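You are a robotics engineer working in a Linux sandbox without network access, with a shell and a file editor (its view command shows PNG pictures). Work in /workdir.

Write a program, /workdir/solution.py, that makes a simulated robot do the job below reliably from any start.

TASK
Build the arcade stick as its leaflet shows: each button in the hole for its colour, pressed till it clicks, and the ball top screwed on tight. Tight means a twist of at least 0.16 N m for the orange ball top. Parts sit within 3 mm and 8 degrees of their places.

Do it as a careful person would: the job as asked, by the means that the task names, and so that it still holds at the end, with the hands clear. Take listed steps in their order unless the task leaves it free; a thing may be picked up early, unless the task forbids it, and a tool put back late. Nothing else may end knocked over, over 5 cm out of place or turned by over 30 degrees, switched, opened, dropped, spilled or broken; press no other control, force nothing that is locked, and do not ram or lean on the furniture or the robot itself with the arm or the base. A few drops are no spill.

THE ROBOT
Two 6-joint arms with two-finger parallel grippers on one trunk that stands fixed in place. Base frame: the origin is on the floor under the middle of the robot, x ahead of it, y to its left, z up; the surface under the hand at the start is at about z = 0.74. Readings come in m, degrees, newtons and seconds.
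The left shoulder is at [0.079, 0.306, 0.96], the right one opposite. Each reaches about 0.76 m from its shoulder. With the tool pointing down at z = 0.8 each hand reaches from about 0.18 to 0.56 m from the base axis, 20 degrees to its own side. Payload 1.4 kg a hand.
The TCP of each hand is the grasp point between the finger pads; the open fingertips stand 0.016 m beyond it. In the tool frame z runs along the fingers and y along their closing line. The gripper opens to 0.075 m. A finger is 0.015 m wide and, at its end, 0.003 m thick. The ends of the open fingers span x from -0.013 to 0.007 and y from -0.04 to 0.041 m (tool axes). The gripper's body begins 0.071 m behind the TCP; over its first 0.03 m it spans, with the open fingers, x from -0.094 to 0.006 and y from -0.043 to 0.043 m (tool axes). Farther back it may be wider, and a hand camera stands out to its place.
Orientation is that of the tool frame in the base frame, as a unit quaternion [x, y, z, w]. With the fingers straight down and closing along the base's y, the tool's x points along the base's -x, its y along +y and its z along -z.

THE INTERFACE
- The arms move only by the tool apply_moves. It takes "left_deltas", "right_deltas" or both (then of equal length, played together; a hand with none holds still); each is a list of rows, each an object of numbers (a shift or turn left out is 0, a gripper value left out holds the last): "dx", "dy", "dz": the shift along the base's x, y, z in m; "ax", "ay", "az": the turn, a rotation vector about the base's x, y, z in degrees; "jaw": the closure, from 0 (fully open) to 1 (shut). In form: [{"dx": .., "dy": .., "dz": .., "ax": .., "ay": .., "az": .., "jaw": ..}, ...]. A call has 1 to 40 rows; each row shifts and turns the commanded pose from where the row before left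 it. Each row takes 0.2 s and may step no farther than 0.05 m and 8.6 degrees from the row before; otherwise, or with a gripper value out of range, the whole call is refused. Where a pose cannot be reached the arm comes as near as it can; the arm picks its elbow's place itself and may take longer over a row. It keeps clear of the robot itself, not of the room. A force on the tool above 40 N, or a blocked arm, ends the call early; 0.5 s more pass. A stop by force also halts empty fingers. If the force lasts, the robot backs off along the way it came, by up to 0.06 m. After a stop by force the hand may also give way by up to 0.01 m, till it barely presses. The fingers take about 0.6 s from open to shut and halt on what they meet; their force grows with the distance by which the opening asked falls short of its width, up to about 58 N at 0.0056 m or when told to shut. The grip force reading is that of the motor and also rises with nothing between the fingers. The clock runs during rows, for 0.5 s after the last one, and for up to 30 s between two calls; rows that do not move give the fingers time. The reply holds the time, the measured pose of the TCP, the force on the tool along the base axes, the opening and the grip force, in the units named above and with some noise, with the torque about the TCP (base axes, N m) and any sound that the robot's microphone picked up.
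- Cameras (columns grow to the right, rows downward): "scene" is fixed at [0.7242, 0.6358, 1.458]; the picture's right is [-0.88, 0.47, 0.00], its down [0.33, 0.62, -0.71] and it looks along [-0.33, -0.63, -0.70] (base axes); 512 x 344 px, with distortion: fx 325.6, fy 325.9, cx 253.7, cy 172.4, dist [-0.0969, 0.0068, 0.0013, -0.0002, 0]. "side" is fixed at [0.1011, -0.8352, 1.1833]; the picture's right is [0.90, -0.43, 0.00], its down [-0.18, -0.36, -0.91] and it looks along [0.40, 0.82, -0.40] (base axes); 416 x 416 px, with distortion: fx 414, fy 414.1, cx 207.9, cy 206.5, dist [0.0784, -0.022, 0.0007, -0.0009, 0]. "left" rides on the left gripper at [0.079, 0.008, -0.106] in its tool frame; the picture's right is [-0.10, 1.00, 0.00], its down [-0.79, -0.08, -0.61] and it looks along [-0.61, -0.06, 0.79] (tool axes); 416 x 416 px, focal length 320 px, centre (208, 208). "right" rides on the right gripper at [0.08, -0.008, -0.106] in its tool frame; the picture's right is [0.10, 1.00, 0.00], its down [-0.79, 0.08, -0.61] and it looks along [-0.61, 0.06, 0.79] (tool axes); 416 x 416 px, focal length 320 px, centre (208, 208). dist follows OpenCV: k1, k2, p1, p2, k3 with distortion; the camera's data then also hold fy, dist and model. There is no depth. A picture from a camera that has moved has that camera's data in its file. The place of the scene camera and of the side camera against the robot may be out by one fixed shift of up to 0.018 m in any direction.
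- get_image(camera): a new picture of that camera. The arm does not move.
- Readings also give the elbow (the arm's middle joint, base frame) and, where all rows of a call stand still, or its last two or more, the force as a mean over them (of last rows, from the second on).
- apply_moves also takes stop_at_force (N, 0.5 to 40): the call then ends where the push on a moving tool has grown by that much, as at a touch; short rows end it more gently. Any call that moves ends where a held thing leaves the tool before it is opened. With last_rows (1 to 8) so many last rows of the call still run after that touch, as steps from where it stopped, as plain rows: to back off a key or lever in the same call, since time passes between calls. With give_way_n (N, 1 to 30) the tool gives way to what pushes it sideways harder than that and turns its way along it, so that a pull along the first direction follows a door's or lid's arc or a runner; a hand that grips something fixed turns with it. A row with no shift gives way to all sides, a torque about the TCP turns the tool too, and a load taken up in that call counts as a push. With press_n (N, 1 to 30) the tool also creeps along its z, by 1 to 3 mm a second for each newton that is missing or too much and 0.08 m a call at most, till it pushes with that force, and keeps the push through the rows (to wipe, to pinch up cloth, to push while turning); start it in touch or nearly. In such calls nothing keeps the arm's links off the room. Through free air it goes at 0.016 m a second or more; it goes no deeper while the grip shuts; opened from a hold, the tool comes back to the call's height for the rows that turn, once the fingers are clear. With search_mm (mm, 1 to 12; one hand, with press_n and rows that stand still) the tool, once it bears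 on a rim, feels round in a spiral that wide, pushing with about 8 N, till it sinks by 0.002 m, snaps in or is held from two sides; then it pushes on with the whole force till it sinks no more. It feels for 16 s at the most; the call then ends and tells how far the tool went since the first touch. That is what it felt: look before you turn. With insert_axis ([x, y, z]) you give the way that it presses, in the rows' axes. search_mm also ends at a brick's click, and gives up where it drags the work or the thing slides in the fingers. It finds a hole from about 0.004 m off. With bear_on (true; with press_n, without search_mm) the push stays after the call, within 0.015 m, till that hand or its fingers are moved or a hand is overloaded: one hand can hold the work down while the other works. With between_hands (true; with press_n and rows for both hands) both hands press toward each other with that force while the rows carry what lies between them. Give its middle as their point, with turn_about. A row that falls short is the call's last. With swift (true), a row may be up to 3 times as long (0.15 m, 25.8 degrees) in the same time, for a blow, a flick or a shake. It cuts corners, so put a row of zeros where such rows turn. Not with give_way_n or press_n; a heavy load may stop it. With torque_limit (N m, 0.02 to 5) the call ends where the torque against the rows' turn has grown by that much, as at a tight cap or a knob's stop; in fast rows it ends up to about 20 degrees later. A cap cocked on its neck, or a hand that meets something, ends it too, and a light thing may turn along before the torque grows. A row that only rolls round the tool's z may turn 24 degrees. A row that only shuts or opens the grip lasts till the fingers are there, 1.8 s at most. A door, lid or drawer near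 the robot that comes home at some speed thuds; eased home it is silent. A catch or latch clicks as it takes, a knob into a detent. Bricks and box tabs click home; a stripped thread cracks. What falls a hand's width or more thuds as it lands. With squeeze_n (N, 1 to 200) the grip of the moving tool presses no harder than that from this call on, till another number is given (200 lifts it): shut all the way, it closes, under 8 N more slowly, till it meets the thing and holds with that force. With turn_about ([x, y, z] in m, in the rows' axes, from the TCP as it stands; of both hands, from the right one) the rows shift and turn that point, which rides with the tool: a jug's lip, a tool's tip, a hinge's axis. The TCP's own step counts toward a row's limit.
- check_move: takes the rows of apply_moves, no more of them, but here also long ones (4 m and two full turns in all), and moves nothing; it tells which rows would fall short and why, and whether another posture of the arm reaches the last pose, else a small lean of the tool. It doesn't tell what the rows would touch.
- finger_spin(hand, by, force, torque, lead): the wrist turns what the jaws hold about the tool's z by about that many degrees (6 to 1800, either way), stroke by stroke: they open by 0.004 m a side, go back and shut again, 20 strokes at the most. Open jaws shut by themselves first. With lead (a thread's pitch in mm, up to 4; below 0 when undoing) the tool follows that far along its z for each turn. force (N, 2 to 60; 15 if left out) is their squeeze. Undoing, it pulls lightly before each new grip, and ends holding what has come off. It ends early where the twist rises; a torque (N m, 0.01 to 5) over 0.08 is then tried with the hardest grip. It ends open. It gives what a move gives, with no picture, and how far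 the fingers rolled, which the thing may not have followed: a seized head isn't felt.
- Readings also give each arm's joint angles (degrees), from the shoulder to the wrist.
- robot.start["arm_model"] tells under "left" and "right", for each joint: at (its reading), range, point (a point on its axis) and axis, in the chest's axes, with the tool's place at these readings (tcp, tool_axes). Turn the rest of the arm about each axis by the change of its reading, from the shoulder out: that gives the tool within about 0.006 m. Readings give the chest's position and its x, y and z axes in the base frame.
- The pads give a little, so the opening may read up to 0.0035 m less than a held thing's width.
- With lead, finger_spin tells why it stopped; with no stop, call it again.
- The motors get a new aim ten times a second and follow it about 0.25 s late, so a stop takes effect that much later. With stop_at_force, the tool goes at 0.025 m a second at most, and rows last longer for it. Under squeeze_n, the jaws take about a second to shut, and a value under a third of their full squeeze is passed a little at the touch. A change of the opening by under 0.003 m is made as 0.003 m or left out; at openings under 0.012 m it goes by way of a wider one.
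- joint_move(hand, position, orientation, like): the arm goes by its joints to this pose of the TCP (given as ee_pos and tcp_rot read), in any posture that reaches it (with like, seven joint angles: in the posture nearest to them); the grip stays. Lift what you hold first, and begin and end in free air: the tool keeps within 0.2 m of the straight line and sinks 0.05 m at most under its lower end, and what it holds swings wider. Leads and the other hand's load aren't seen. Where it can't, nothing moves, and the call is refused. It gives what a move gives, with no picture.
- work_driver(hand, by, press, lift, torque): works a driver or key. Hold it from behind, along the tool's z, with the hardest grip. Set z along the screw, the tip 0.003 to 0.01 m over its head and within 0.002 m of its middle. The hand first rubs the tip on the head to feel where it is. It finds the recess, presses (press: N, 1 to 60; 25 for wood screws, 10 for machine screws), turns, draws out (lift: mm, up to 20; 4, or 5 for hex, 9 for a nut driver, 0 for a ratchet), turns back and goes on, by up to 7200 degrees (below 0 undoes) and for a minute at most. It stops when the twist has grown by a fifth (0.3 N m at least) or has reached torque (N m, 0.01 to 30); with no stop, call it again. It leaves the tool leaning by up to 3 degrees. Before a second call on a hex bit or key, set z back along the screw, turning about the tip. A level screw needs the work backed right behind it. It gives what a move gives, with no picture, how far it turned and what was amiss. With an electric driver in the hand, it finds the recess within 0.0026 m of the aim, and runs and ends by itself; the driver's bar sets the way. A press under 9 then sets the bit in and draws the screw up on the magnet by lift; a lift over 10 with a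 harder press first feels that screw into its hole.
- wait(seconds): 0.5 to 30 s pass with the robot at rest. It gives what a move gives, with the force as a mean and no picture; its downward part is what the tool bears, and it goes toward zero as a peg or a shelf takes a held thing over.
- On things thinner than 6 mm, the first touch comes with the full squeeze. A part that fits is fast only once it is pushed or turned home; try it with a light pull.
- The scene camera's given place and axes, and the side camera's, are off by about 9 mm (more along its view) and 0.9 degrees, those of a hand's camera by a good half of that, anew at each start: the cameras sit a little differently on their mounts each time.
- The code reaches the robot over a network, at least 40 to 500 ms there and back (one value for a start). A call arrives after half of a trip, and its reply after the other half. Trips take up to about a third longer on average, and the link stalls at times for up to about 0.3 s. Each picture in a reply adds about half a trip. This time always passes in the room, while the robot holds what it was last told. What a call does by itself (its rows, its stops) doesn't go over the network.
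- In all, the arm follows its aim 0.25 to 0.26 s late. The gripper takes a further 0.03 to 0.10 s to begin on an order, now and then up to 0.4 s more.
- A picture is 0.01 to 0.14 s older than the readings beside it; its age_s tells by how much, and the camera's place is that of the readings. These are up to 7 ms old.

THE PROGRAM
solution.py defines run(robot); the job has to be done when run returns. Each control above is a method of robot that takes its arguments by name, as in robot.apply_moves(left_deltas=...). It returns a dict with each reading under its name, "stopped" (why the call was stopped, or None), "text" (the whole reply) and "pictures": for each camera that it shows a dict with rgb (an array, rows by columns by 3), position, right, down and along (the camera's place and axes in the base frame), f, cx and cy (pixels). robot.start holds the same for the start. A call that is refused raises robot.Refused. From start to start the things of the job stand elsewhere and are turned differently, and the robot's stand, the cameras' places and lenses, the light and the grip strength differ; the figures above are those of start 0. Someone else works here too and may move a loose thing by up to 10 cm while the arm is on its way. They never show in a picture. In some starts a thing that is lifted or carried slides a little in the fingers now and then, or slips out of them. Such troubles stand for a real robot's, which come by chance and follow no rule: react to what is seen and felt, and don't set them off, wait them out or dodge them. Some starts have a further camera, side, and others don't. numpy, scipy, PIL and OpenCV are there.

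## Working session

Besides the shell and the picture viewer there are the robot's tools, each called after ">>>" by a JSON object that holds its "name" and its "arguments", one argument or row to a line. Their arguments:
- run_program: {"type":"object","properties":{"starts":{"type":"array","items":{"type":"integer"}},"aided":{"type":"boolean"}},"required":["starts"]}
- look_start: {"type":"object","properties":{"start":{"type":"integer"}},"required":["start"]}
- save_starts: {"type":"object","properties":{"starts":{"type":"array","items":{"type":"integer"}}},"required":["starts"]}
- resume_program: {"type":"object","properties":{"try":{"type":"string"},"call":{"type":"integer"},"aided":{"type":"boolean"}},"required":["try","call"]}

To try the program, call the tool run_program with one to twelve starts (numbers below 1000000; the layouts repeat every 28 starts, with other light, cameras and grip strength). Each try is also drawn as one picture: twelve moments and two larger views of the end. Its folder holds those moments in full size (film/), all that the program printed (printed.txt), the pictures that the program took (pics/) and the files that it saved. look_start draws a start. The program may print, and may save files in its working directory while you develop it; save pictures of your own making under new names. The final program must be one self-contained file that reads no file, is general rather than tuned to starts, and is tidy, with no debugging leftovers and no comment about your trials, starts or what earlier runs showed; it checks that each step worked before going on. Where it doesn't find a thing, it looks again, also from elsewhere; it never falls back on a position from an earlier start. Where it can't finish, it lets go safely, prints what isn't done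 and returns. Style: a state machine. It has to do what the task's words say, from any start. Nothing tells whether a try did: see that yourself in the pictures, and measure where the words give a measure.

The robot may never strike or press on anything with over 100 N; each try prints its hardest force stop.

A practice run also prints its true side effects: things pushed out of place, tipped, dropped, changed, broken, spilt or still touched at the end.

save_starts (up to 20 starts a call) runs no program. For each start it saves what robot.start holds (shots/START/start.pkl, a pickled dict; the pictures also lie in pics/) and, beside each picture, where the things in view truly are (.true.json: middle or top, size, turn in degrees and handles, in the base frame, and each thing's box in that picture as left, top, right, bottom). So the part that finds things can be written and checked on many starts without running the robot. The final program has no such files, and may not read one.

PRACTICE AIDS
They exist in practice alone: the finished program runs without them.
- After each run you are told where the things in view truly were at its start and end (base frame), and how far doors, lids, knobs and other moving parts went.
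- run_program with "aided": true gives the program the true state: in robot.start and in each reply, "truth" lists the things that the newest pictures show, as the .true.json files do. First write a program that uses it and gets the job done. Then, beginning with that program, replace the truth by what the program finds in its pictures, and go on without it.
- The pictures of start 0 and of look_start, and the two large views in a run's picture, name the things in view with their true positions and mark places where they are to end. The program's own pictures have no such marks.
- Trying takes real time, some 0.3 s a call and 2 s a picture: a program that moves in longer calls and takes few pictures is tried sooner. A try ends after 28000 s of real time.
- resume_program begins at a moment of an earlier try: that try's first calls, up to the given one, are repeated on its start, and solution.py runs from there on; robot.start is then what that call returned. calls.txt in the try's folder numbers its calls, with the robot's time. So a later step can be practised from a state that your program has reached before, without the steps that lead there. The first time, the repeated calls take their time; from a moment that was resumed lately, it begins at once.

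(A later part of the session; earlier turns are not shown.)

>>> {"name": "run_program", "arguments": {
  "starts": [105,133,144,158,141,142,143,145,146,147,149,150],
  "aided": true
}}

```text
start 105: the program ran to its end; ended at 1209 s after 556 calls; force stops 0; side effects: none; picture: runs/044_start105/film.png
truly, at the start (base frame, m): grey arcade stick case middle [0.365, 0.374, 0.789], turned -41.0 degrees; black shaft cover middle [0.314, 0.648, 0.755], turned -115.0 degrees; white dust washer middle [0.213, 0.618, 0.755], turned -21.0 degrees; wooden palm rest middle [0.168, 0.795, 0.748], turned 38.0 degrees; red arcade button middle [0.535, 0.258, 0.756], turned -37.0 degrees; yellow arcade button middle [0.158, 0.465, 0.756], turned -17.0 degrees; green arcade button middle [0.234, 0.234, 0.756], turned -64.0 degrees; blue arcade button middle [0.432, 0.117, 0.756], turned -94.0 degrees; green arcade button middle [-0.02, 0.569, 0.756], turned -46.0 degrees; blue arcade button middle [0.479, 0.474, 0.756], turned -63.0 degrees; red arcade button middle [0.599, 0.296, 0.756], turned -5.0 degrees; yellow arcade button middle [0.181, 0.309, 0.756], turned 46.0 degrees; small white arcade button middle [0.519, 0.077, 0.756], turned -131.0 degrees; small purple arcade button middle [0.419, 0.56, 0.756], turned 179.0 degrees; orange ball top middle [0.292, 0.552, 0.757], turned 124.0 degrees; lever parts board middle [0.203, 0.592, 0.747], turned -21.0 degrees
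truly, at the end (base frame, m): grey arcade stick case middle [0.365, 0.374, 0.789], turned -41.0 degrees; black shaft cover middle [0.302, 0.448, 0.811], turned -137.0 degrees; white dust washer middle [0.302, 0.448, 0.797], turned 14.0 degrees; wooden palm rest middle [0.316, 0.319, 0.804], turned -41.0 degrees; red arcade button middle [0.375, 0.394, 0.791], turned -75.0 degrees; yellow arcade button middle [0.443, 0.285, 0.791], turned 138.0 degrees; green arcade button middle [0.445, 0.349, 0.791], turned 6.0 degrees; blue arcade button middle [0.386, 0.345, 0.791], turned -54.0 degrees; green arcade button middle [0.348, 0.362, 0.791], turned -141.0 degrees; blue arcade button middle [0.471, 0.316, 0.791], turned -95.0 degrees; red arcade button middle [0.417, 0.318, 0.791], turned -1.0 degrees; yellow arcade button middle [0.414, 0.376, 0.791], turned 30.0 degrees; small white arcade button middle [0.321, 0.514, 0.791], turned -168.0 degrees; small purple arcade button middle [0.37, 0.472, 0.791], turned 174.0 degrees; orange ball top middle [0.303, 0.448, 0.845], turned -143.0 degrees; lever parts board middle [0.203, 0.592, 0.747], turned -21.0 degrees
The arcade stick is built.
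calls 554 clock 1209 real 573 setbacks {} off: []; worst of the rest 1.3 [[-140.0], [-143.0], [-143.0]]

start 133: the program ran to its end; ended at 2550 s after 1247 calls; force stops 0; side effects: none; picture: runs/044_start133/film.png
truly, at the start (base frame, m): grey arcade stick case middle [0.365, 0.374, 0.789], turned -41.0 degrees; black shaft cover middle [0.314, 0.648, 0.755], turned -115.0 degrees; white dust washer middle [0.213, 0.618, 0.755], turned -21.0 degrees; wooden palm rest middle [0.168, 0.795, 0.748], turned 38.0 degrees; red arcade button middle [0.535, 0.258, 0.756], turned -37.0 degrees; yellow arcade button middle [0.158, 0.465, 0.756], turned -17.0 degrees; green arcade button middle [0.234, 0.234, 0.756], turned -64.0 degrees; blue arcade button middle [0.432, 0.117, 0.756], turned -94.0 degrees; green arcade button middle [-0.02, 0.569, 0.756], turned -46.0 degrees; blue arcade button middle [0.479, 0.474, 0.756], turned -63.0 degrees; red arcade button middle [0.599, 0.296, 0.756], turned -5.0 degrees; yellow arcade button middle [0.181, 0.309, 0.756], turned 46.0 degrees; small white arcade button middle [0.519, 0.077, 0.756], turned -131.0 degrees; small purple arcade button middle [0.419, 0.56, 0.756], turned 179.0 degrees; orange ball top middle [0.292, 0.552, 0.757], turned 124.0 degrees; lever parts board middle [0.203, 0.592, 0.747], turned -21.0 degrees
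truly, at the end (base frame, m): grey arcade stick case middle [0.365, 0.374, 0.789], turned -41.0 degrees; black shaft cover middle [0.314, 0.648, 0.755], turned -115.0 degrees; white dust washer middle [0.213, 0.618, 0.755], turned -21.0 degrees; wooden palm rest middle [0.168, 0.795, 0.748], turned 38.0 degrees; red arcade button middle [0.375, 0.394, 0.791], turned -75.0 degrees; yellow arcade button middle [0.414, 0.376, 0.791], turned -123.0 degrees; green arcade button middle [0.445, 0.349, 0.791], turned 3.0 degrees; blue arcade button middle [0.386, 0.344, 0.791], turned -60.0 degrees; green arcade button middle [0.348, 0.362, 0.791], turned -141.0 degrees; blue arcade button middle [0.471, 0.316, 0.791], turned -107.0 degrees; red arcade button middle [0.417, 0.317, 0.791], turned -1.0 degrees; yellow arcade button middle [0.133, 0.24, 0.756], turned 47.0 degrees; small white arcade button middle [0.321, 0.514, 0.791], turned -169.0 degrees; small purple arcade button middle [0.37, 0.471, 0.791], turned 130.0 degrees; orange ball top middle [0.292, 0.552, 0.757], turned 124.0 degrees; lever parts board middle [0.203, 0.592, 0.747], turned -21.0 degrees
Setback: the yellow button is not where it was seen.
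Setback: the yellow button is not to be seen.
Setback: the yellow button is not to be seen.
Setback: the yellow button is not to be seen.
Setback: the yellow button is not to be seen.
Setback: the yellow button is not to be seen.
Setback: the yellow button is not to be seen.
Setback: the yellow button is not to be seen.
Setback: the yellow button is not to be seen.
Setback: the yellow button is not to be seen.
Setback: the yellow button is not to be seen.
Not done: yellow button, shaft cover, dust washer, ball top, palm rest.
calls 1245 clock 2550 real 896 setbacks {3: 1, 9: 10} off: ['yellow button 96/0', 'shaft cover 208/0', 'dust washer 197/0', 'ball top 137/115', 'palm rest 503/0']; worst of the rest 1.1 []

start 144: the program ran to its end; ended at 1400 s after 563 calls; force stops 0; side effects: none; picture: runs/044_start144/film.png
truly, at the start (base frame, m): grey arcade stick case middle [0.368, -0.118, 0.789], turned 33.0 degrees; black shaft cover middle [0.446, 0.185, 0.755], turned -31.0 degrees; white dust washer middle [0.583, 0.175, 0.755], turned -90.0 degrees; wooden palm rest middle [0.316, 0.346, 0.748], turned 3.0 degrees; red arcade button middle [0.624, -0.3, 0.756], turned 53.0 degrees; yellow arcade button middle [0.649, 0.146, 0.756], turned 172.0 degrees; green arcade button middle [0.521, -0.363, 0.756], turned -68.0 degrees; blue arcade button middle [0.303, -0.376, 0.756], turned 128.0 degrees; green arcade button middle [0.505, 0.318, 0.756], turned -54.0 degrees; blue arcade button middle [0.427, -0.353, 0.756], turned 79.0 degrees; red arcade button middle [0.633, -0.152, 0.756], turned 35.0 degrees; yellow arcade button middle [0.433, 0.121, 0.756], turned -143.0 degrees; small white arcade button middle [0.369, -0.319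, 0.756], turned -41.0 degrees; small purple arcade button middle [0.371, 0.085, 0.756], turned 139.0 degrees; orange ball top middle [0.185, 0.117, 0.756], turned 81.0 degrees; black pickup middle [0.43, -0.54, 0.757], turned -90.0 degrees
truly, at the end (base frame, m): grey arcade stick case middle [0.368, -0.119, 0.789], turned 33.0 degrees; black shaft cover middle [0.28, -0.157, 0.811], turned 40.0 degrees; white dust washer middle [0.28, -0.157, 0.797], turned -163.0 degrees; wooden palm rest middle [0.407, -0.181, 0.804], turned 33.0 degrees; red arcade button middle [0.437, -0.084, 0.791], turned 121.0 degrees; yellow arcade button middle [0.476, -0.068, 0.791], turned 151.0 degrees; green arcade button middle [0.414, -0.048, 0.791], turned -20.0 degrees; blue arcade button middle [0.402, -0.106, 0.791], turned -139.0 degrees; green arcade button middle [0.374, -0.138, 0.791], turned -107.0 degrees; blue arcade button middle [0.453, -0.033, 0.791], turned 70.0 degrees; red arcade button middle [0.352, -0.103, 0.791], turned 58.0 degrees; yellow arcade button middle [0.38, -0.07, 0.791], turned -64.0 degrees; small white arcade button middle [0.221, -0.121, 0.791], turned 15.0 degrees; small purple arcade button middle [0.276, -0.086, 0.791], turned 88.0 degrees; orange ball top middle [0.28, -0.157, 0.845], turned 114.0 degrees; black pickup middle [0.43, -0.54, 0.757], turned -90.0 degrees
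The arcade stick is built.
calls 561 clock 1400 real 612 setbacks {} off: []; worst of the rest 1.6 [[113.0], [114.0], [114.0]]

start 158: the program ran to its end; ended at 1368 s after 600 calls; force stops 0; side effects: none; picture: runs/044_start158/film.png
truly, at the start (base frame, m): grey arcade stick case middle [0.368, 0.06, 0.789], turned 169.0 degrees; black shaft cover middle [0.664, 0.17, 0.755], turned -9.0 degrees; white dust washer middle [0.659, 0.338, 0.755], turned -92.0 degrees; wooden palm rest middle [0.43, 0.453, 0.748], turned -177.0 degrees; red arcade button middle [0.649, -0.194, 0.756], turned 28.0 degrees; yellow arcade button middle [0.195, 0.244, 0.756], turned 122.0 degrees; green arcade button middle [0.647, -0.114, 0.756], turned -53.0 degrees; blue arcade button middle [0.444, -0.221, 0.756], turned -118.0 degrees; green arcade button middle [0.483, 0.359, 0.756], turned 4.0 degrees; blue arcade button middle [0.52, 0.237, 0.756], turned -47.0 degrees; red arcade button middle [0.62, -0.041, 0.756], turned -165.0 degrees; yellow arcade button middle [0.592, 0.208, 0.756], turned 170.0 degrees; small white arcade button middle [0.342, -0.283, 0.756], turned 48.0 degrees; small purple arcade button middle [0.512, 0.528, 0.756], turned -23.0 degrees; orange ball top middle [0.353, 0.278, 0.756], turned 46.0 degrees; lever parts board middle [0.631, 0.339, 0.747], turned -92.0 degrees
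truly, at the end (base frame, m): grey arcade stick case middle [0.368, 0.06, 0.789], turned 169.0 degrees; black shaft cover middle [0.459, 0.027, 0.811], turned -118.0 degrees; white dust washer middle [0.458, 0.027, 0.797], turned -125.0 degrees; wooden palm rest middle [0.382, 0.133, 0.804], turned 169.0 degrees; red arcade button middle [0.294, 0.082, 0.791], turned 127.0 degrees; yellow arcade button middle [0.327, 0.033, 0.791], turned 137.0 degrees; green arcade button middle [0.377, 0.078, 0.791], turned -23.0 degrees; blue arcade button middle [0.335, 0.074, 0.791], turned -76.0 degrees; green arcade button middle [0.286, 0.041, 0.791], turned -52.0 degrees; blue arcade button middle [0.248, 0.056, 0.791], turned -35.0 degrees; red arcade button middle [0.369, 0.037, 0.791], turned -143.0 degrees; yellow arcade button middle [0.256, 0.098, 0.791], turned 122.0 degrees; small white arcade button middle [0.477, -0.04, 0.791], turned 178.0 degrees; small purple arcade button middle [0.413, -0.027, 0.791], turned -93.0 degrees; orange ball top middle [0.459, 0.027, 0.845], turned -85.0 degrees; silver pickup middle [0.43, -0.465, 0.757], turned -90.0 degrees
Setback: the left arm stopped in row 5 (left hand): the held thing left the tool; the commanded pose is now the measured one.
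The arcade stick is built.
calls 598 clock 1368 real 614 setbacks {5: 1} off: []; worst of the rest 1.4 [[-86.0], [-85.0], [-85.0]]

start 141: the program ran to its end; ended at 1596 s after 605 calls; force stops 0; side effects: none; picture: runs/044_start141/film.png
truly, at the start (base frame, m): grey arcade stick case middle [0.45, -0.03, 0.789], turned -4.0 degrees; black shaft cover middle [0.453, 0.129, 0.755], turned -38.0 degrees; white dust washer middle [0.639, 0.304, 0.755], turned -85.0 degrees; wooden palm rest middle [0.576, 0.457, 0.748], turned -25.0 degrees; red arcade button middle [0.743, -0.131, 0.756], turned 16.0 degrees; yellow arcade button middle [0.292, 0.315, 0.756], turned -137.0 degrees; green arcade button middle [0.699, -0.284, 0.756], turned 48.0 degrees; blue arcade button middle [0.632, -0.176, 0.756], turned -20.0 degrees; green arcade button middle [0.487, 0.255, 0.756], turned -144.0 degrees; blue arcade button middle [0.214, -0.074, 0.756], turned 49.0 degrees; red arcade button middle [0.438, -0.211, 0.756], turned 159.0 degrees; yellow arcade button middle [0.314, 0.138, 0.756], turned -124.0 degrees; small white arcade button middle [0.546, -0.236, 0.756], turned 80.0 degrees; small purple arcade button middle [0.383, 0.118, 0.756], turned 53.0 degrees; orange ball top middle [0.531, 0.155, 0.756], turned -87.0 degrees; silver pickup middle [0.48, -0.515, 0.757], turned -90.0 degrees
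truly, at the end (base frame, m): grey arcade stick case middle [0.45, -0.03, 0.789], turned -4.0 degrees; black shaft cover middle [0.355, -0.009, 0.811], turned -64.0 degrees; white dust washer middle [0.355, -0.009, 0.797], turned -139.0 degrees; wooden palm rest middle [0.444, -0.103, 0.804], turned -4.0 degrees; red arcade button middle [0.526, -0.043, 0.791], turned 37.0 degrees; yellow arcade button middle [0.566, -0.054, 0.791], turned -116.0 degrees; green arcade button middle [0.443, -0.05, 0.791], turned 77.0 degrees; blue arcade button middle [0.569, -0.012, 0.791], turned -17.0 degrees; green arcade button middle [0.529, -0.001, 0.791], turned -172.0 degrees; blue arcade button middle [0.485, -0.04, 0.791], turned 132.0 degrees; red arcade button middle [0.446, -0.008, 0.791], turned -97.0 degrees; yellow arcade button middle [0.488, 0.002, 0.791], turned -129.0 degrees; small white arcade button middle [0.33, 0.055, 0.791], turned 52.0 degrees; small purple arcade button middle [0.395, 0.051, 0.791], turned -21.0 degrees; orange ball top middle [0.356, -0.009, 0.845], turned -120.0 degrees; silver pickup middle [0.48, -0.515, 0.757], turned -90.0 degrees
Setback: the left arm stopped in row 6 (left hand): the held thing left the tool; the commanded pose is now the measured one.
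Setback: the ball top is not where it was seen.
The arcade stick is built.
calls 603 clock 1594 real 649 setbacks {1: 1, 12: 1} off: []; worst of the rest 1.5 [[-120.0], [-120.0], [-120.0]]

start 142: the program ran to its end; ended at 1350 s after 574 calls; force stops 0; side effects: none; picture: runs/044_start142/film.png
truly, at the start (base frame, m): grey arcade stick case middle [0.465, 0.02, 0.789], turned -90.0 degrees; black shaft cover middle [0.665, 0.272, 0.755], turned 22.0 degrees; white dust washer middle [0.514, 0.26, 0.755], turned -88.0 degrees; wooden palm rest middle [0.483, 0.377, 0.748], turned 2.0 degrees; red arcade button middle [0.335, -0.277, 0.756], turned 42.0 degrees; yellow arcade button middle [0.368, 0.486, 0.756], turned -35.0 degrees; green arcade button middle [0.396, -0.328, 0.756], turned 10.0 degrees; blue arcade button middle [0.515, -0.331, 0.756], turned 41.0 degrees; green arcade button middle [0.331, 0.221, 0.756], turned -71.0 degrees; blue arcade button middle [0.581, -0.225, 0.756], turned -51.0 degrees; red arcade button middle [0.525, -0.212, 0.756], turned 92.0 degrees; yellow arcade button middle [0.316, 0.35, 0.756], turned 179.0 degrees; small white arcade button middle [0.285, -0.033, 0.756], turned 20.0 degrees; small purple arcade button middle [0.319, 0.04, 0.756], turned 37.0 degrees; orange ball top middle [0.618, -0.097, 0.756], turned 27.0 degrees; lever parts board middle [0.486, 0.259, 0.747], turned -88.0 degrees
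truly, at the end (base frame, m): grey arcade stick case middle [0.465, 0.02, 0.789], turned -90.0 degrees; white dust washer middle [0.482, 0.115, 0.797], turned -18.0 degrees; wooden palm rest middle [0.391, 0.02, 0.804], turned -90.0 degrees; red arcade button middle [0.457, -0.057, 0.791], turned 85.0 degrees; yellow arcade button middle [0.449, -0.098, 0.791], turned -114.0 degrees; green arcade button middle [0.445, 0.025, 0.791], turned 161.0 degrees; blue arcade button middle [0.457, -0.016, 0.791], turned 14.0 degrees; green arcade button middle [0.499, -0.057, 0.791], turned -93.0 degrees; blue arcade button middle [0.491, -0.098, 0.791], turned -17.0 degrees; red arcade button middle [0.487, 0.025, 0.791], turned 44.0 degrees; yellow arcade button middle [0.499, -0.016, 0.791], turned 103.0 degrees; small white arcade button middle [0.542, 0.145, 0.791], turned 161.0 degrees; small purple arcade button middle [0.542, 0.08, 0.791], turned -136.0 degrees; orange ball top middle [0.48, 0.115, 0.845], turned 19.0 degrees; silver pickup middle [0.43, -0.515, 0.757], turned -90.0 degrees; black pickup middle [0.43, -0.44, 0.757], turned -90.0 degrees
Setback: the green button is not where it was seen.
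The arcade stick is built.
calls 572 clock 1349 real 602 setbacks {4: 1} off: ['shaft cover 9000/0']; worst of the rest 2.0 [[19.0], [20.0], [19.0]]

start 143: the program ran to its end; ended at 1275 s after 570 calls; force stops 0; side effects: none; picture: runs/044_start143/film.png
truly, at the start (base frame, m): grey arcade stick case middle [0.465, -0.111, 0.789], turned -87.0 degrees; black shaft cover middle [0.392, 0.258, 0.755], turned -46.0 degrees; white dust washer middle [0.58, 0.165, 0.755], turned -91.0 degrees; wooden palm rest middle [0.424, 0.346, 0.748], turned 157.0 degrees; red arcade button middle [0.562, -0.352, 0.756], turned -134.0 degrees; yellow arcade button middle [0.309, -0.05, 0.756], turned -178.0 degrees; green arcade button middle [0.383, -0.392, 0.756], turned 171.0 degrees; blue arcade button middle [0.248, -0.11, 0.756], turned 20.0 degrees; green arcade button middle [0.682, 0.251, 0.756], turned 10.0 degrees; blue arcade button middle [0.304, -0.175, 0.756], turned -168.0 degrees; red arcade button middle [0.426, -0.317, 0.756], turned 73.0 degrees; yellow arcade button middle [0.661, 0.105, 0.756], turned 85.0 degrees; small white arcade button middle [0.623, -0.194, 0.756], turned -52.0 degrees; small purple arcade button middle [0.209, 0.091, 0.756], turned -44.0 degrees; orange ball top middle [0.352, 0.128, 0.756], turned -116.0 degrees; black pickup middle [0.43, -0.54, 0.757], turned -90.0 degrees
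truly, at the end (base frame, m): grey arcade stick case middle [0.465, -0.111, 0.789], turned -87.0 degrees; black shaft cover middle [0.475, -0.015, 0.811], turned 162.0 degrees; white dust washer middle [0.474, -0.015, 0.797], turned -116.0 degrees; wooden palm rest middle [0.391, -0.114, 0.804], turned 93.0 degrees; red arcade button middle [0.461, -0.188, 0.791], turned -80.0 degrees; yellow arcade button middle [0.501, -0.145, 0.791], turned 68.0 degrees; green arcade button middle [0.503, -0.186, 0.791], turned -125.0 degrees; blue arcade button middle [0.459, -0.147, 0.791], turned -42.0 degrees; green arcade button middle [0.445, -0.107, 0.791], turned -32.0 degrees; blue arcade button middle [0.497, -0.227, 0.791], turned 160.0 degrees; red arcade button middle [0.487, -0.104, 0.791], turned 52.0 degrees; yellow arcade button middle [0.455, -0.229, 0.791], turned 27.0 degrees; small white arcade button middle [0.535, 0.018, 0.791], turned -28.0 degrees; small purple arcade button middle [0.539, -0.047, 0.791], turned -172.0 degrees; orange ball top middle [0.475, -0.015, 0.845], turned -136.0 degrees; black pickup middle [0.43, -0.54, 0.757], turned -90.0 degrees
The arcade stick is built.
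calls 568 clock 1275 real 596 setbacks {} off: []; worst of the rest 1.1 [[-133.0], [-136.0], [-136.0]]

start 145: the program ran to its end; ended at 1274 s after 555 calls; force stops 0; side effects: none; picture: runs/044_start145/film.png
truly, at the start (base frame, m): grey arcade stick case middle [0.465, -0.13, 0.789], turned -90.0 degrees; black shaft cover middle [0.417, 0.072, 0.755], turned 178.0 degrees; white dust washer middle [0.567, 0.138, 0.755], turned -95.0 degrees; wooden palm rest middle [0.593, 0.346, 0.748], turned -98.0 degrees; red arcade button middle [0.43, -0.358, 0.756], turned 122.0 degrees; yellow arcade button middle [0.633, -0.161, 0.756], turned 18.0 degrees; green arcade button middle [0.632, -0.223, 0.756], turned -170.0 degrees; blue arcade button middle [0.291, -0.268, 0.756], turned -74.0 degrees; green arcade button middle [0.264, -0.09, 0.756], turned -45.0 degrees; blue arcade button middle [0.522, -0.388, 0.756], turned 48.0 degrees; red arcade button middle [0.506, -0.499, 0.756], turned -110.0 degrees; yellow arcade button middle [0.376, 0.13, 0.756], turned 86.0 degrees; small white arcade button middle [0.447, -0.413, 0.756], turned 8.0 degrees; small purple arcade button middle [0.623, 0.012, 0.756], turned -25.0 degrees; orange ball top middle [0.247, 0.048, 0.756], turned 55.0 degrees; black pickup middle [0.43, -0.59, 0.757], turned -90.0 degrees
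truly, at the end (base frame, m): grey arcade stick case middle [0.465, -0.13, 0.789], turned -90.0 degrees; black shaft cover middle [0.48, -0.035, 0.811], turned 167.0 degrees; white dust washer middle [0.481, -0.035, 0.797], turned 24.0 degrees; wooden palm rest middle [0.392, -0.13, 0.804], turned 90.0 degrees; red arcade button middle [0.487, -0.125, 0.791], turned 155.0 degrees; yellow arcade button middle [0.499, -0.166, 0.791], turned 45.0 degrees; green arcade button middle [0.499, -0.207, 0.791], turned -127.0 degrees; blue arcade button middle [0.457, -0.166, 0.791], turned -110.0 degrees; green arcade button middle [0.445, -0.125, 0.791], turned -56.0 degrees; blue arcade button middle [0.491, -0.248, 0.791], turned 96.0 degrees; red arcade button middle [0.457, -0.207, 0.791], turned -87.0 degrees; yellow arcade button middle [0.449, -0.248, 0.791], turned 170.0 degrees; small white arcade button middle [0.542, -0.005, 0.791], turned 55.0 degrees; small purple arcade button middle [0.542, -0.07, 0.791], turned -28.0 degrees; orange ball top middle [0.48, -0.035, 0.845], turned 119.0 degrees; black pickup middle [0.43, -0.59, 0.757], turned -90.0 degrees
Setback: the green button is not where it was seen.
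The arcade stick is built.
calls 553 clock 1274 real 571 setbacks {6: 1} off: []; worst of the rest 1.1 [[118.0], [119.0], [119.0]]

start 146: the program ran to its end; ended at 1278 s after 549 calls; force stops 0; side effects: none; picture: runs/044_start146/film.png
truly, at the start (base frame, m): grey arcade stick case middle [0.454, -0.121, 0.789], turned -91.0 degrees; black shaft cover middle [0.644, 0.018, 0.755], turned 180.0 degrees; white dust washer middle [0.586, 0.187, 0.755], turned -93.0 degrees; wooden palm rest middle [0.304, 0.296, 0.748], turned 19.0 degrees; red arcade button middle [0.249, -0.067, 0.756], turned 76.0 degrees; yellow arcade button middle [0.54, 0.353, 0.756], turned -49.0 degrees; green arcade button middle [0.533, -0.393, 0.756], turned -41.0 degrees; blue arcade button middle [0.416, -0.358, 0.756], turned 90.0 degrees; green arcade button middle [0.341, 0.135, 0.756], turned -162.0 degrees; blue arcade button middle [0.243, -0.403, 0.756], turned 153.0 degrees; red arcade button middle [0.265, -0.311, 0.756], turned 96.0 degrees; yellow arcade button middle [0.354, 0.074, 0.756], turned -28.0 degrees; small white arcade button middle [0.606, -0.259, 0.756], turned 171.0 degrees; small purple arcade button middle [0.44, 0.125, 0.756], turned -180.0 degrees; orange ball top middle [0.643, 0.242, 0.756], turned 123.0 degrees; black pickup middle [0.43, -0.54, 0.757], turned -90.0 degrees
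truly, at the end (base frame, m): grey arcade stick case middle [0.454, -0.121, 0.789], turned -91.0 degrees; black shaft cover middle [0.47, -0.026, 0.811], turned 159.0 degrees; white dust washer middle [0.47, -0.026, 0.797], turned -133.0 degrees; wooden palm rest middle [0.38, -0.121, 0.804], turned -91.0 degrees; red arcade button middle [0.476, -0.117, 0.791], turned 51.0 degrees; yellow arcade button middle [0.436, -0.239, 0.791], turned -131.0 degrees; green arcade button middle [0.487, -0.199, 0.791], turned -48.0 degrees; blue arcade button middle [0.478, -0.24, 0.791], turned 131.0 degrees; green arcade button middle [0.434, -0.116, 0.791], turned 68.0 degrees; blue arcade button middle [0.445, -0.157, 0.791], turned -165.0 degrees; red arcade button middle [0.445, -0.198, 0.791], turned 98.0 degrees; yellow arcade button middle [0.487, -0.158, 0.791], turned -52.0 degrees; small white arcade button middle [0.533, 0.002, 0.791], turned -163.0 degrees; small purple arcade button middle [0.532, -0.063, 0.791], turned 159.0 degrees; orange ball top middle [0.471, -0.027, 0.845], turned 92.0 degrees; black pickup middle [0.43, -0.54, 0.757], turned -90.0 degrees
The arcade stick is built.
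calls 547 clock 1278 real 596 setbacks {} off: []; worst of the rest 1.4 [[93.0], [92.0]]

start 147: the program ran to its end; ended at 1457 s after 621 calls; force stops 0; side effects: none; picture: runs/044_start147/film.png
truly, at the start (base frame, m): grey arcade stick case middle [0.465, -0.03, 0.789], turned -90.0 degrees; black shaft cover middle [0.58, 0.318, 0.747], turned -166.0 degrees; white dust washer middle [0.616, 0.241, 0.755], turned -81.0 degrees; wooden palm rest middle [0.282, 0.257, 0.748], turned -86.0 degrees; red arcade button middle [0.307, -0.122, 0.756], turned 150.0 degrees; yellow arcade button middle [0.295, 0.08, 0.756], turned -13.0 degrees; green arcade button middle [0.572, -0.258, 0.756], turned -62.0 degrees; blue arcade button middle [0.361, -0.346, 0.756], turned -136.0 degrees; green arcade button middle [0.505, 0.358, 0.756], turned -104.0 degrees; blue arcade button middle [0.632, -0.165, 0.756], turned 131.0 degrees; red arcade button middle [0.48, -0.36, 0.756], turned 30.0 degrees; yellow arcade button middle [0.427, 0.403, 0.756], turned -173.0 degrees; small white arcade button middle [0.394, -0.26, 0.756], turned 23.0 degrees; small purple arcade button middle [0.637, -0.092, 0.756], turned -64.0 degrees; orange ball top middle [0.61, -0.009, 0.756], turned -3.0 degrees; black pickup middle [0.43, -0.49, 0.757], turned -90.0 degrees
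truly, at the end (base frame, m): grey arcade stick case middle [0.447, -0.021, 0.789], turned -83.0 degrees; black shaft cover middle [0.45, 0.076, 0.811], turned 120.0 degrees; white dust washer middle [0.45, 0.075, 0.797], turned 60.0 degrees; wooden palm rest middle [0.374, -0.03, 0.804], turned -83.0 degrees; red arcade button middle [0.468, -0.013, 0.791], turned 151.0 degrees; yellow arcade button middle [0.486, -0.052, 0.791], turned 57.0 degrees; green arcade button middle [0.491, -0.093, 0.791], turned -13.0 degrees; blue arcade button middle [0.444, -0.057, 0.791], turned -149.0 degrees; green arcade button middle [0.427, -0.018, 0.791], turned 124.0 degrees; blue arcade button middle [0.488, -0.134, 0.791], turned 144.0 degrees; red arcade button middle [0.449, -0.098, 0.791], turned 4.0 degrees; yellow arcade button middle [0.447, -0.14, 0.791], turned 128.0 degrees; small white arcade button middle [0.507, 0.113, 0.791], turned 60.0 degrees; small purple arcade button middle [0.516, 0.049, 0.791], turned -61.0 degrees; orange ball top middle [0.45, 0.075, 0.845], turned 82.0 degrees; black pickup middle [0.43, -0.49, 0.757], turned -90.0 degrees
The arcade stick is built.
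calls 619 clock 1457 real 661 setbacks {} off: []; worst of the rest 1.6 [[82.0], [82.0], [82.0]]

start 149: the program ran to its end; ended at 1367 s after 606 calls; force stops 0; side effects: none; picture: runs/044_start149/film.png
truly, at the start (base frame, m): grey arcade stick case middle [0.515, -0.08, 0.789], turned -90.0 degrees; black shaft cover middle [0.493, 0.109, 0.755], turned 47.0 degrees; white dust washer middle [0.638, 0.174, 0.755], turned -104.0 degrees; wooden palm rest middle [0.57, 0.357, 0.748], turned 170.0 degrees; red arcade button middle [0.303, -0.357, 0.756], turned -168.0 degrees; yellow arcade button middle [0.363, 0.137, 0.756], turned 125.0 degrees; green arcade button middle [0.772, -0.265, 0.756], turned -127.0 degrees; blue arcade button middle [0.687, -0.207, 0.756], turned 122.0 degrees; green arcade button middle [0.462, 0.164, 0.756], turned 80.0 degrees; blue arcade button middle [0.369, -0.09, 0.756], turned -107.0 degrees; red arcade button middle [0.538, -0.267, 0.756], turned -83.0 degrees; yellow arcade button middle [0.367, 0.01, 0.756], turned -99.0 degrees; small white arcade button middle [0.565, -0.355, 0.756], turned 153.0 degrees; small purple arcade button middle [0.313, -0.116, 0.756], turned 176.0 degrees; orange ball top middle [0.667, -0.013, 0.756], turned -91.0 degrees; black pickup middle [0.48, -0.54, 0.757], turned -90.0 degrees
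truly, at the end (base frame, m): grey arcade stick case middle [0.492, -0.072, 0.789], turned -81.0 degrees; black shaft cover middle [0.491, 0.024, 0.811], turned -175.0 degrees; white dust washer middle [0.491, 0.024, 0.797], turned -123.0 degrees; wooden palm rest middle [0.418, -0.083, 0.804], turned 99.0 degrees; red arcade button middle [0.496, -0.149, 0.791], turned -101.0 degrees; yellow arcade button middle [0.495, -0.191, 0.791], turned 111.0 degrees; green arcade button middle [0.538, -0.142, 0.791], turned -82.0 degrees; blue arcade button middle [0.536, -0.184, 0.791], turned 128.0 degrees; green arcade button middle [0.471, -0.07, 0.791], turned 65.0 degrees; blue arcade button middle [0.49, -0.108, 0.791], turned 82.0 degrees; red arcade button middle [0.513, -0.063, 0.791], turned 142.0 degrees; yellow arcade button middle [0.531, -0.102, 0.791], turned -43.0 degrees; small white arcade button middle [0.548, 0.064, 0.791], turned -158.0 degrees; small purple arcade button middle [0.558, 0.0, 0.791], turned 162.0 degrees; orange ball top middle [0.492, 0.025, 0.845], turned -66.0 degrees; black pickup middle [0.48, -0.54, 0.757], turned -90.0 degrees
Setback: the green button is out of reach.
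The arcade stick is built.
calls 604 clock 1367 real 601 setbacks {4: 1} off: []; worst of the rest 1.2 [[-67.0], [-66.0], [-66.0]]

start 150: the program ran to its end; ended at 1250 s after 544 calls; force stops 0; side effects: none; picture: runs/044_start150/film.png
truly, at the start (base frame, m): grey arcade stick case middle [0.37, -0.136, 0.789], turned 3.0 degrees; black shaft cover middle [0.562, 0.023, 0.755], turned -62.0 degrees; white dust washer middle [0.538, 0.179, 0.755], turned -93.0 degrees; wooden palm rest middle [0.59, 0.338, 0.748], turned 177.0 degrees; red arcade button middle [0.57, -0.33, 0.756], turned -150.0 degrees; yellow arcade button middle [0.568, -0.041, 0.756], turned 61.0 degrees; green arcade button middle [0.494, -0.29, 0.756], turned 86.0 degrees; blue arcade button middle [0.399, -0.358, 0.756], turned 62.0 degrees; green arcade button middle [0.381, 0.21, 0.756], turned 18.0 degrees; blue arcade button middle [0.367, -0.44, 0.756], turned -42.0 degrees; red arcade button middle [0.619, -0.162, 0.756], turned 104.0 degrees; yellow arcade button middle [0.636, -0.051, 0.756], turned 51.0 degrees; small white arcade button middle [0.343, -0.306, 0.756], turned 105.0 degrees; small purple arcade button middle [0.498, 0.036, 0.756], turned 150.0 degrees; orange ball top middle [0.409, 0.014, 0.756], turned -179.0 degrees; lever parts board middle [0.51, 0.18, 0.747], turned -93.0 degrees
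truly, at the end (base frame, m): grey arcade stick case middle [0.37, -0.136, 0.789], turned 3.0 degrees; black shaft cover middle [0.274, -0.127, 0.811], turned -100.0 degrees; white dust washer middle [0.274, -0.127, 0.797], turned 12.0 degrees; wooden palm rest middle [0.374, -0.21, 0.804], turned -176.0 degrees; red arcade button middle [0.447, -0.139, 0.791], turned -100.0 degrees; yellow arcade button middle [0.404, -0.1, 0.791], turned 65.0 degrees; green arcade button middle [0.445, -0.097, 0.791], turned 108.0 degrees; blue arcade button middle [0.486, -0.103, 0.791], turned 37.0 degrees; green arcade button middle [0.366, -0.156, 0.791], turned -22.0 degrees; blue arcade button middle [0.407, -0.142, 0.791], turned 31.0 degrees; red arcade button middle [0.364, -0.114, 0.791], turned 122.0 degrees; yellow arcade button middle [0.489, -0.145, 0.791], turned 27.0 degrees; small white arcade button middle [0.241, -0.067, 0.791], turned 153.0 degrees; small purple arcade button middle [0.306, -0.063, 0.791], turned 21.0 degrees; orange ball top middle [0.274, -0.127, 0.845], turned 128.0 degrees; black pickup middle [0.48, -0.54, 0.757], turned -90.0 degrees
The arcade stick is built.
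calls 542 clock 1250 real 569 setbacks {} off: []; worst of the rest 1.4 [[129.0], [129.0], [128.0]]
```

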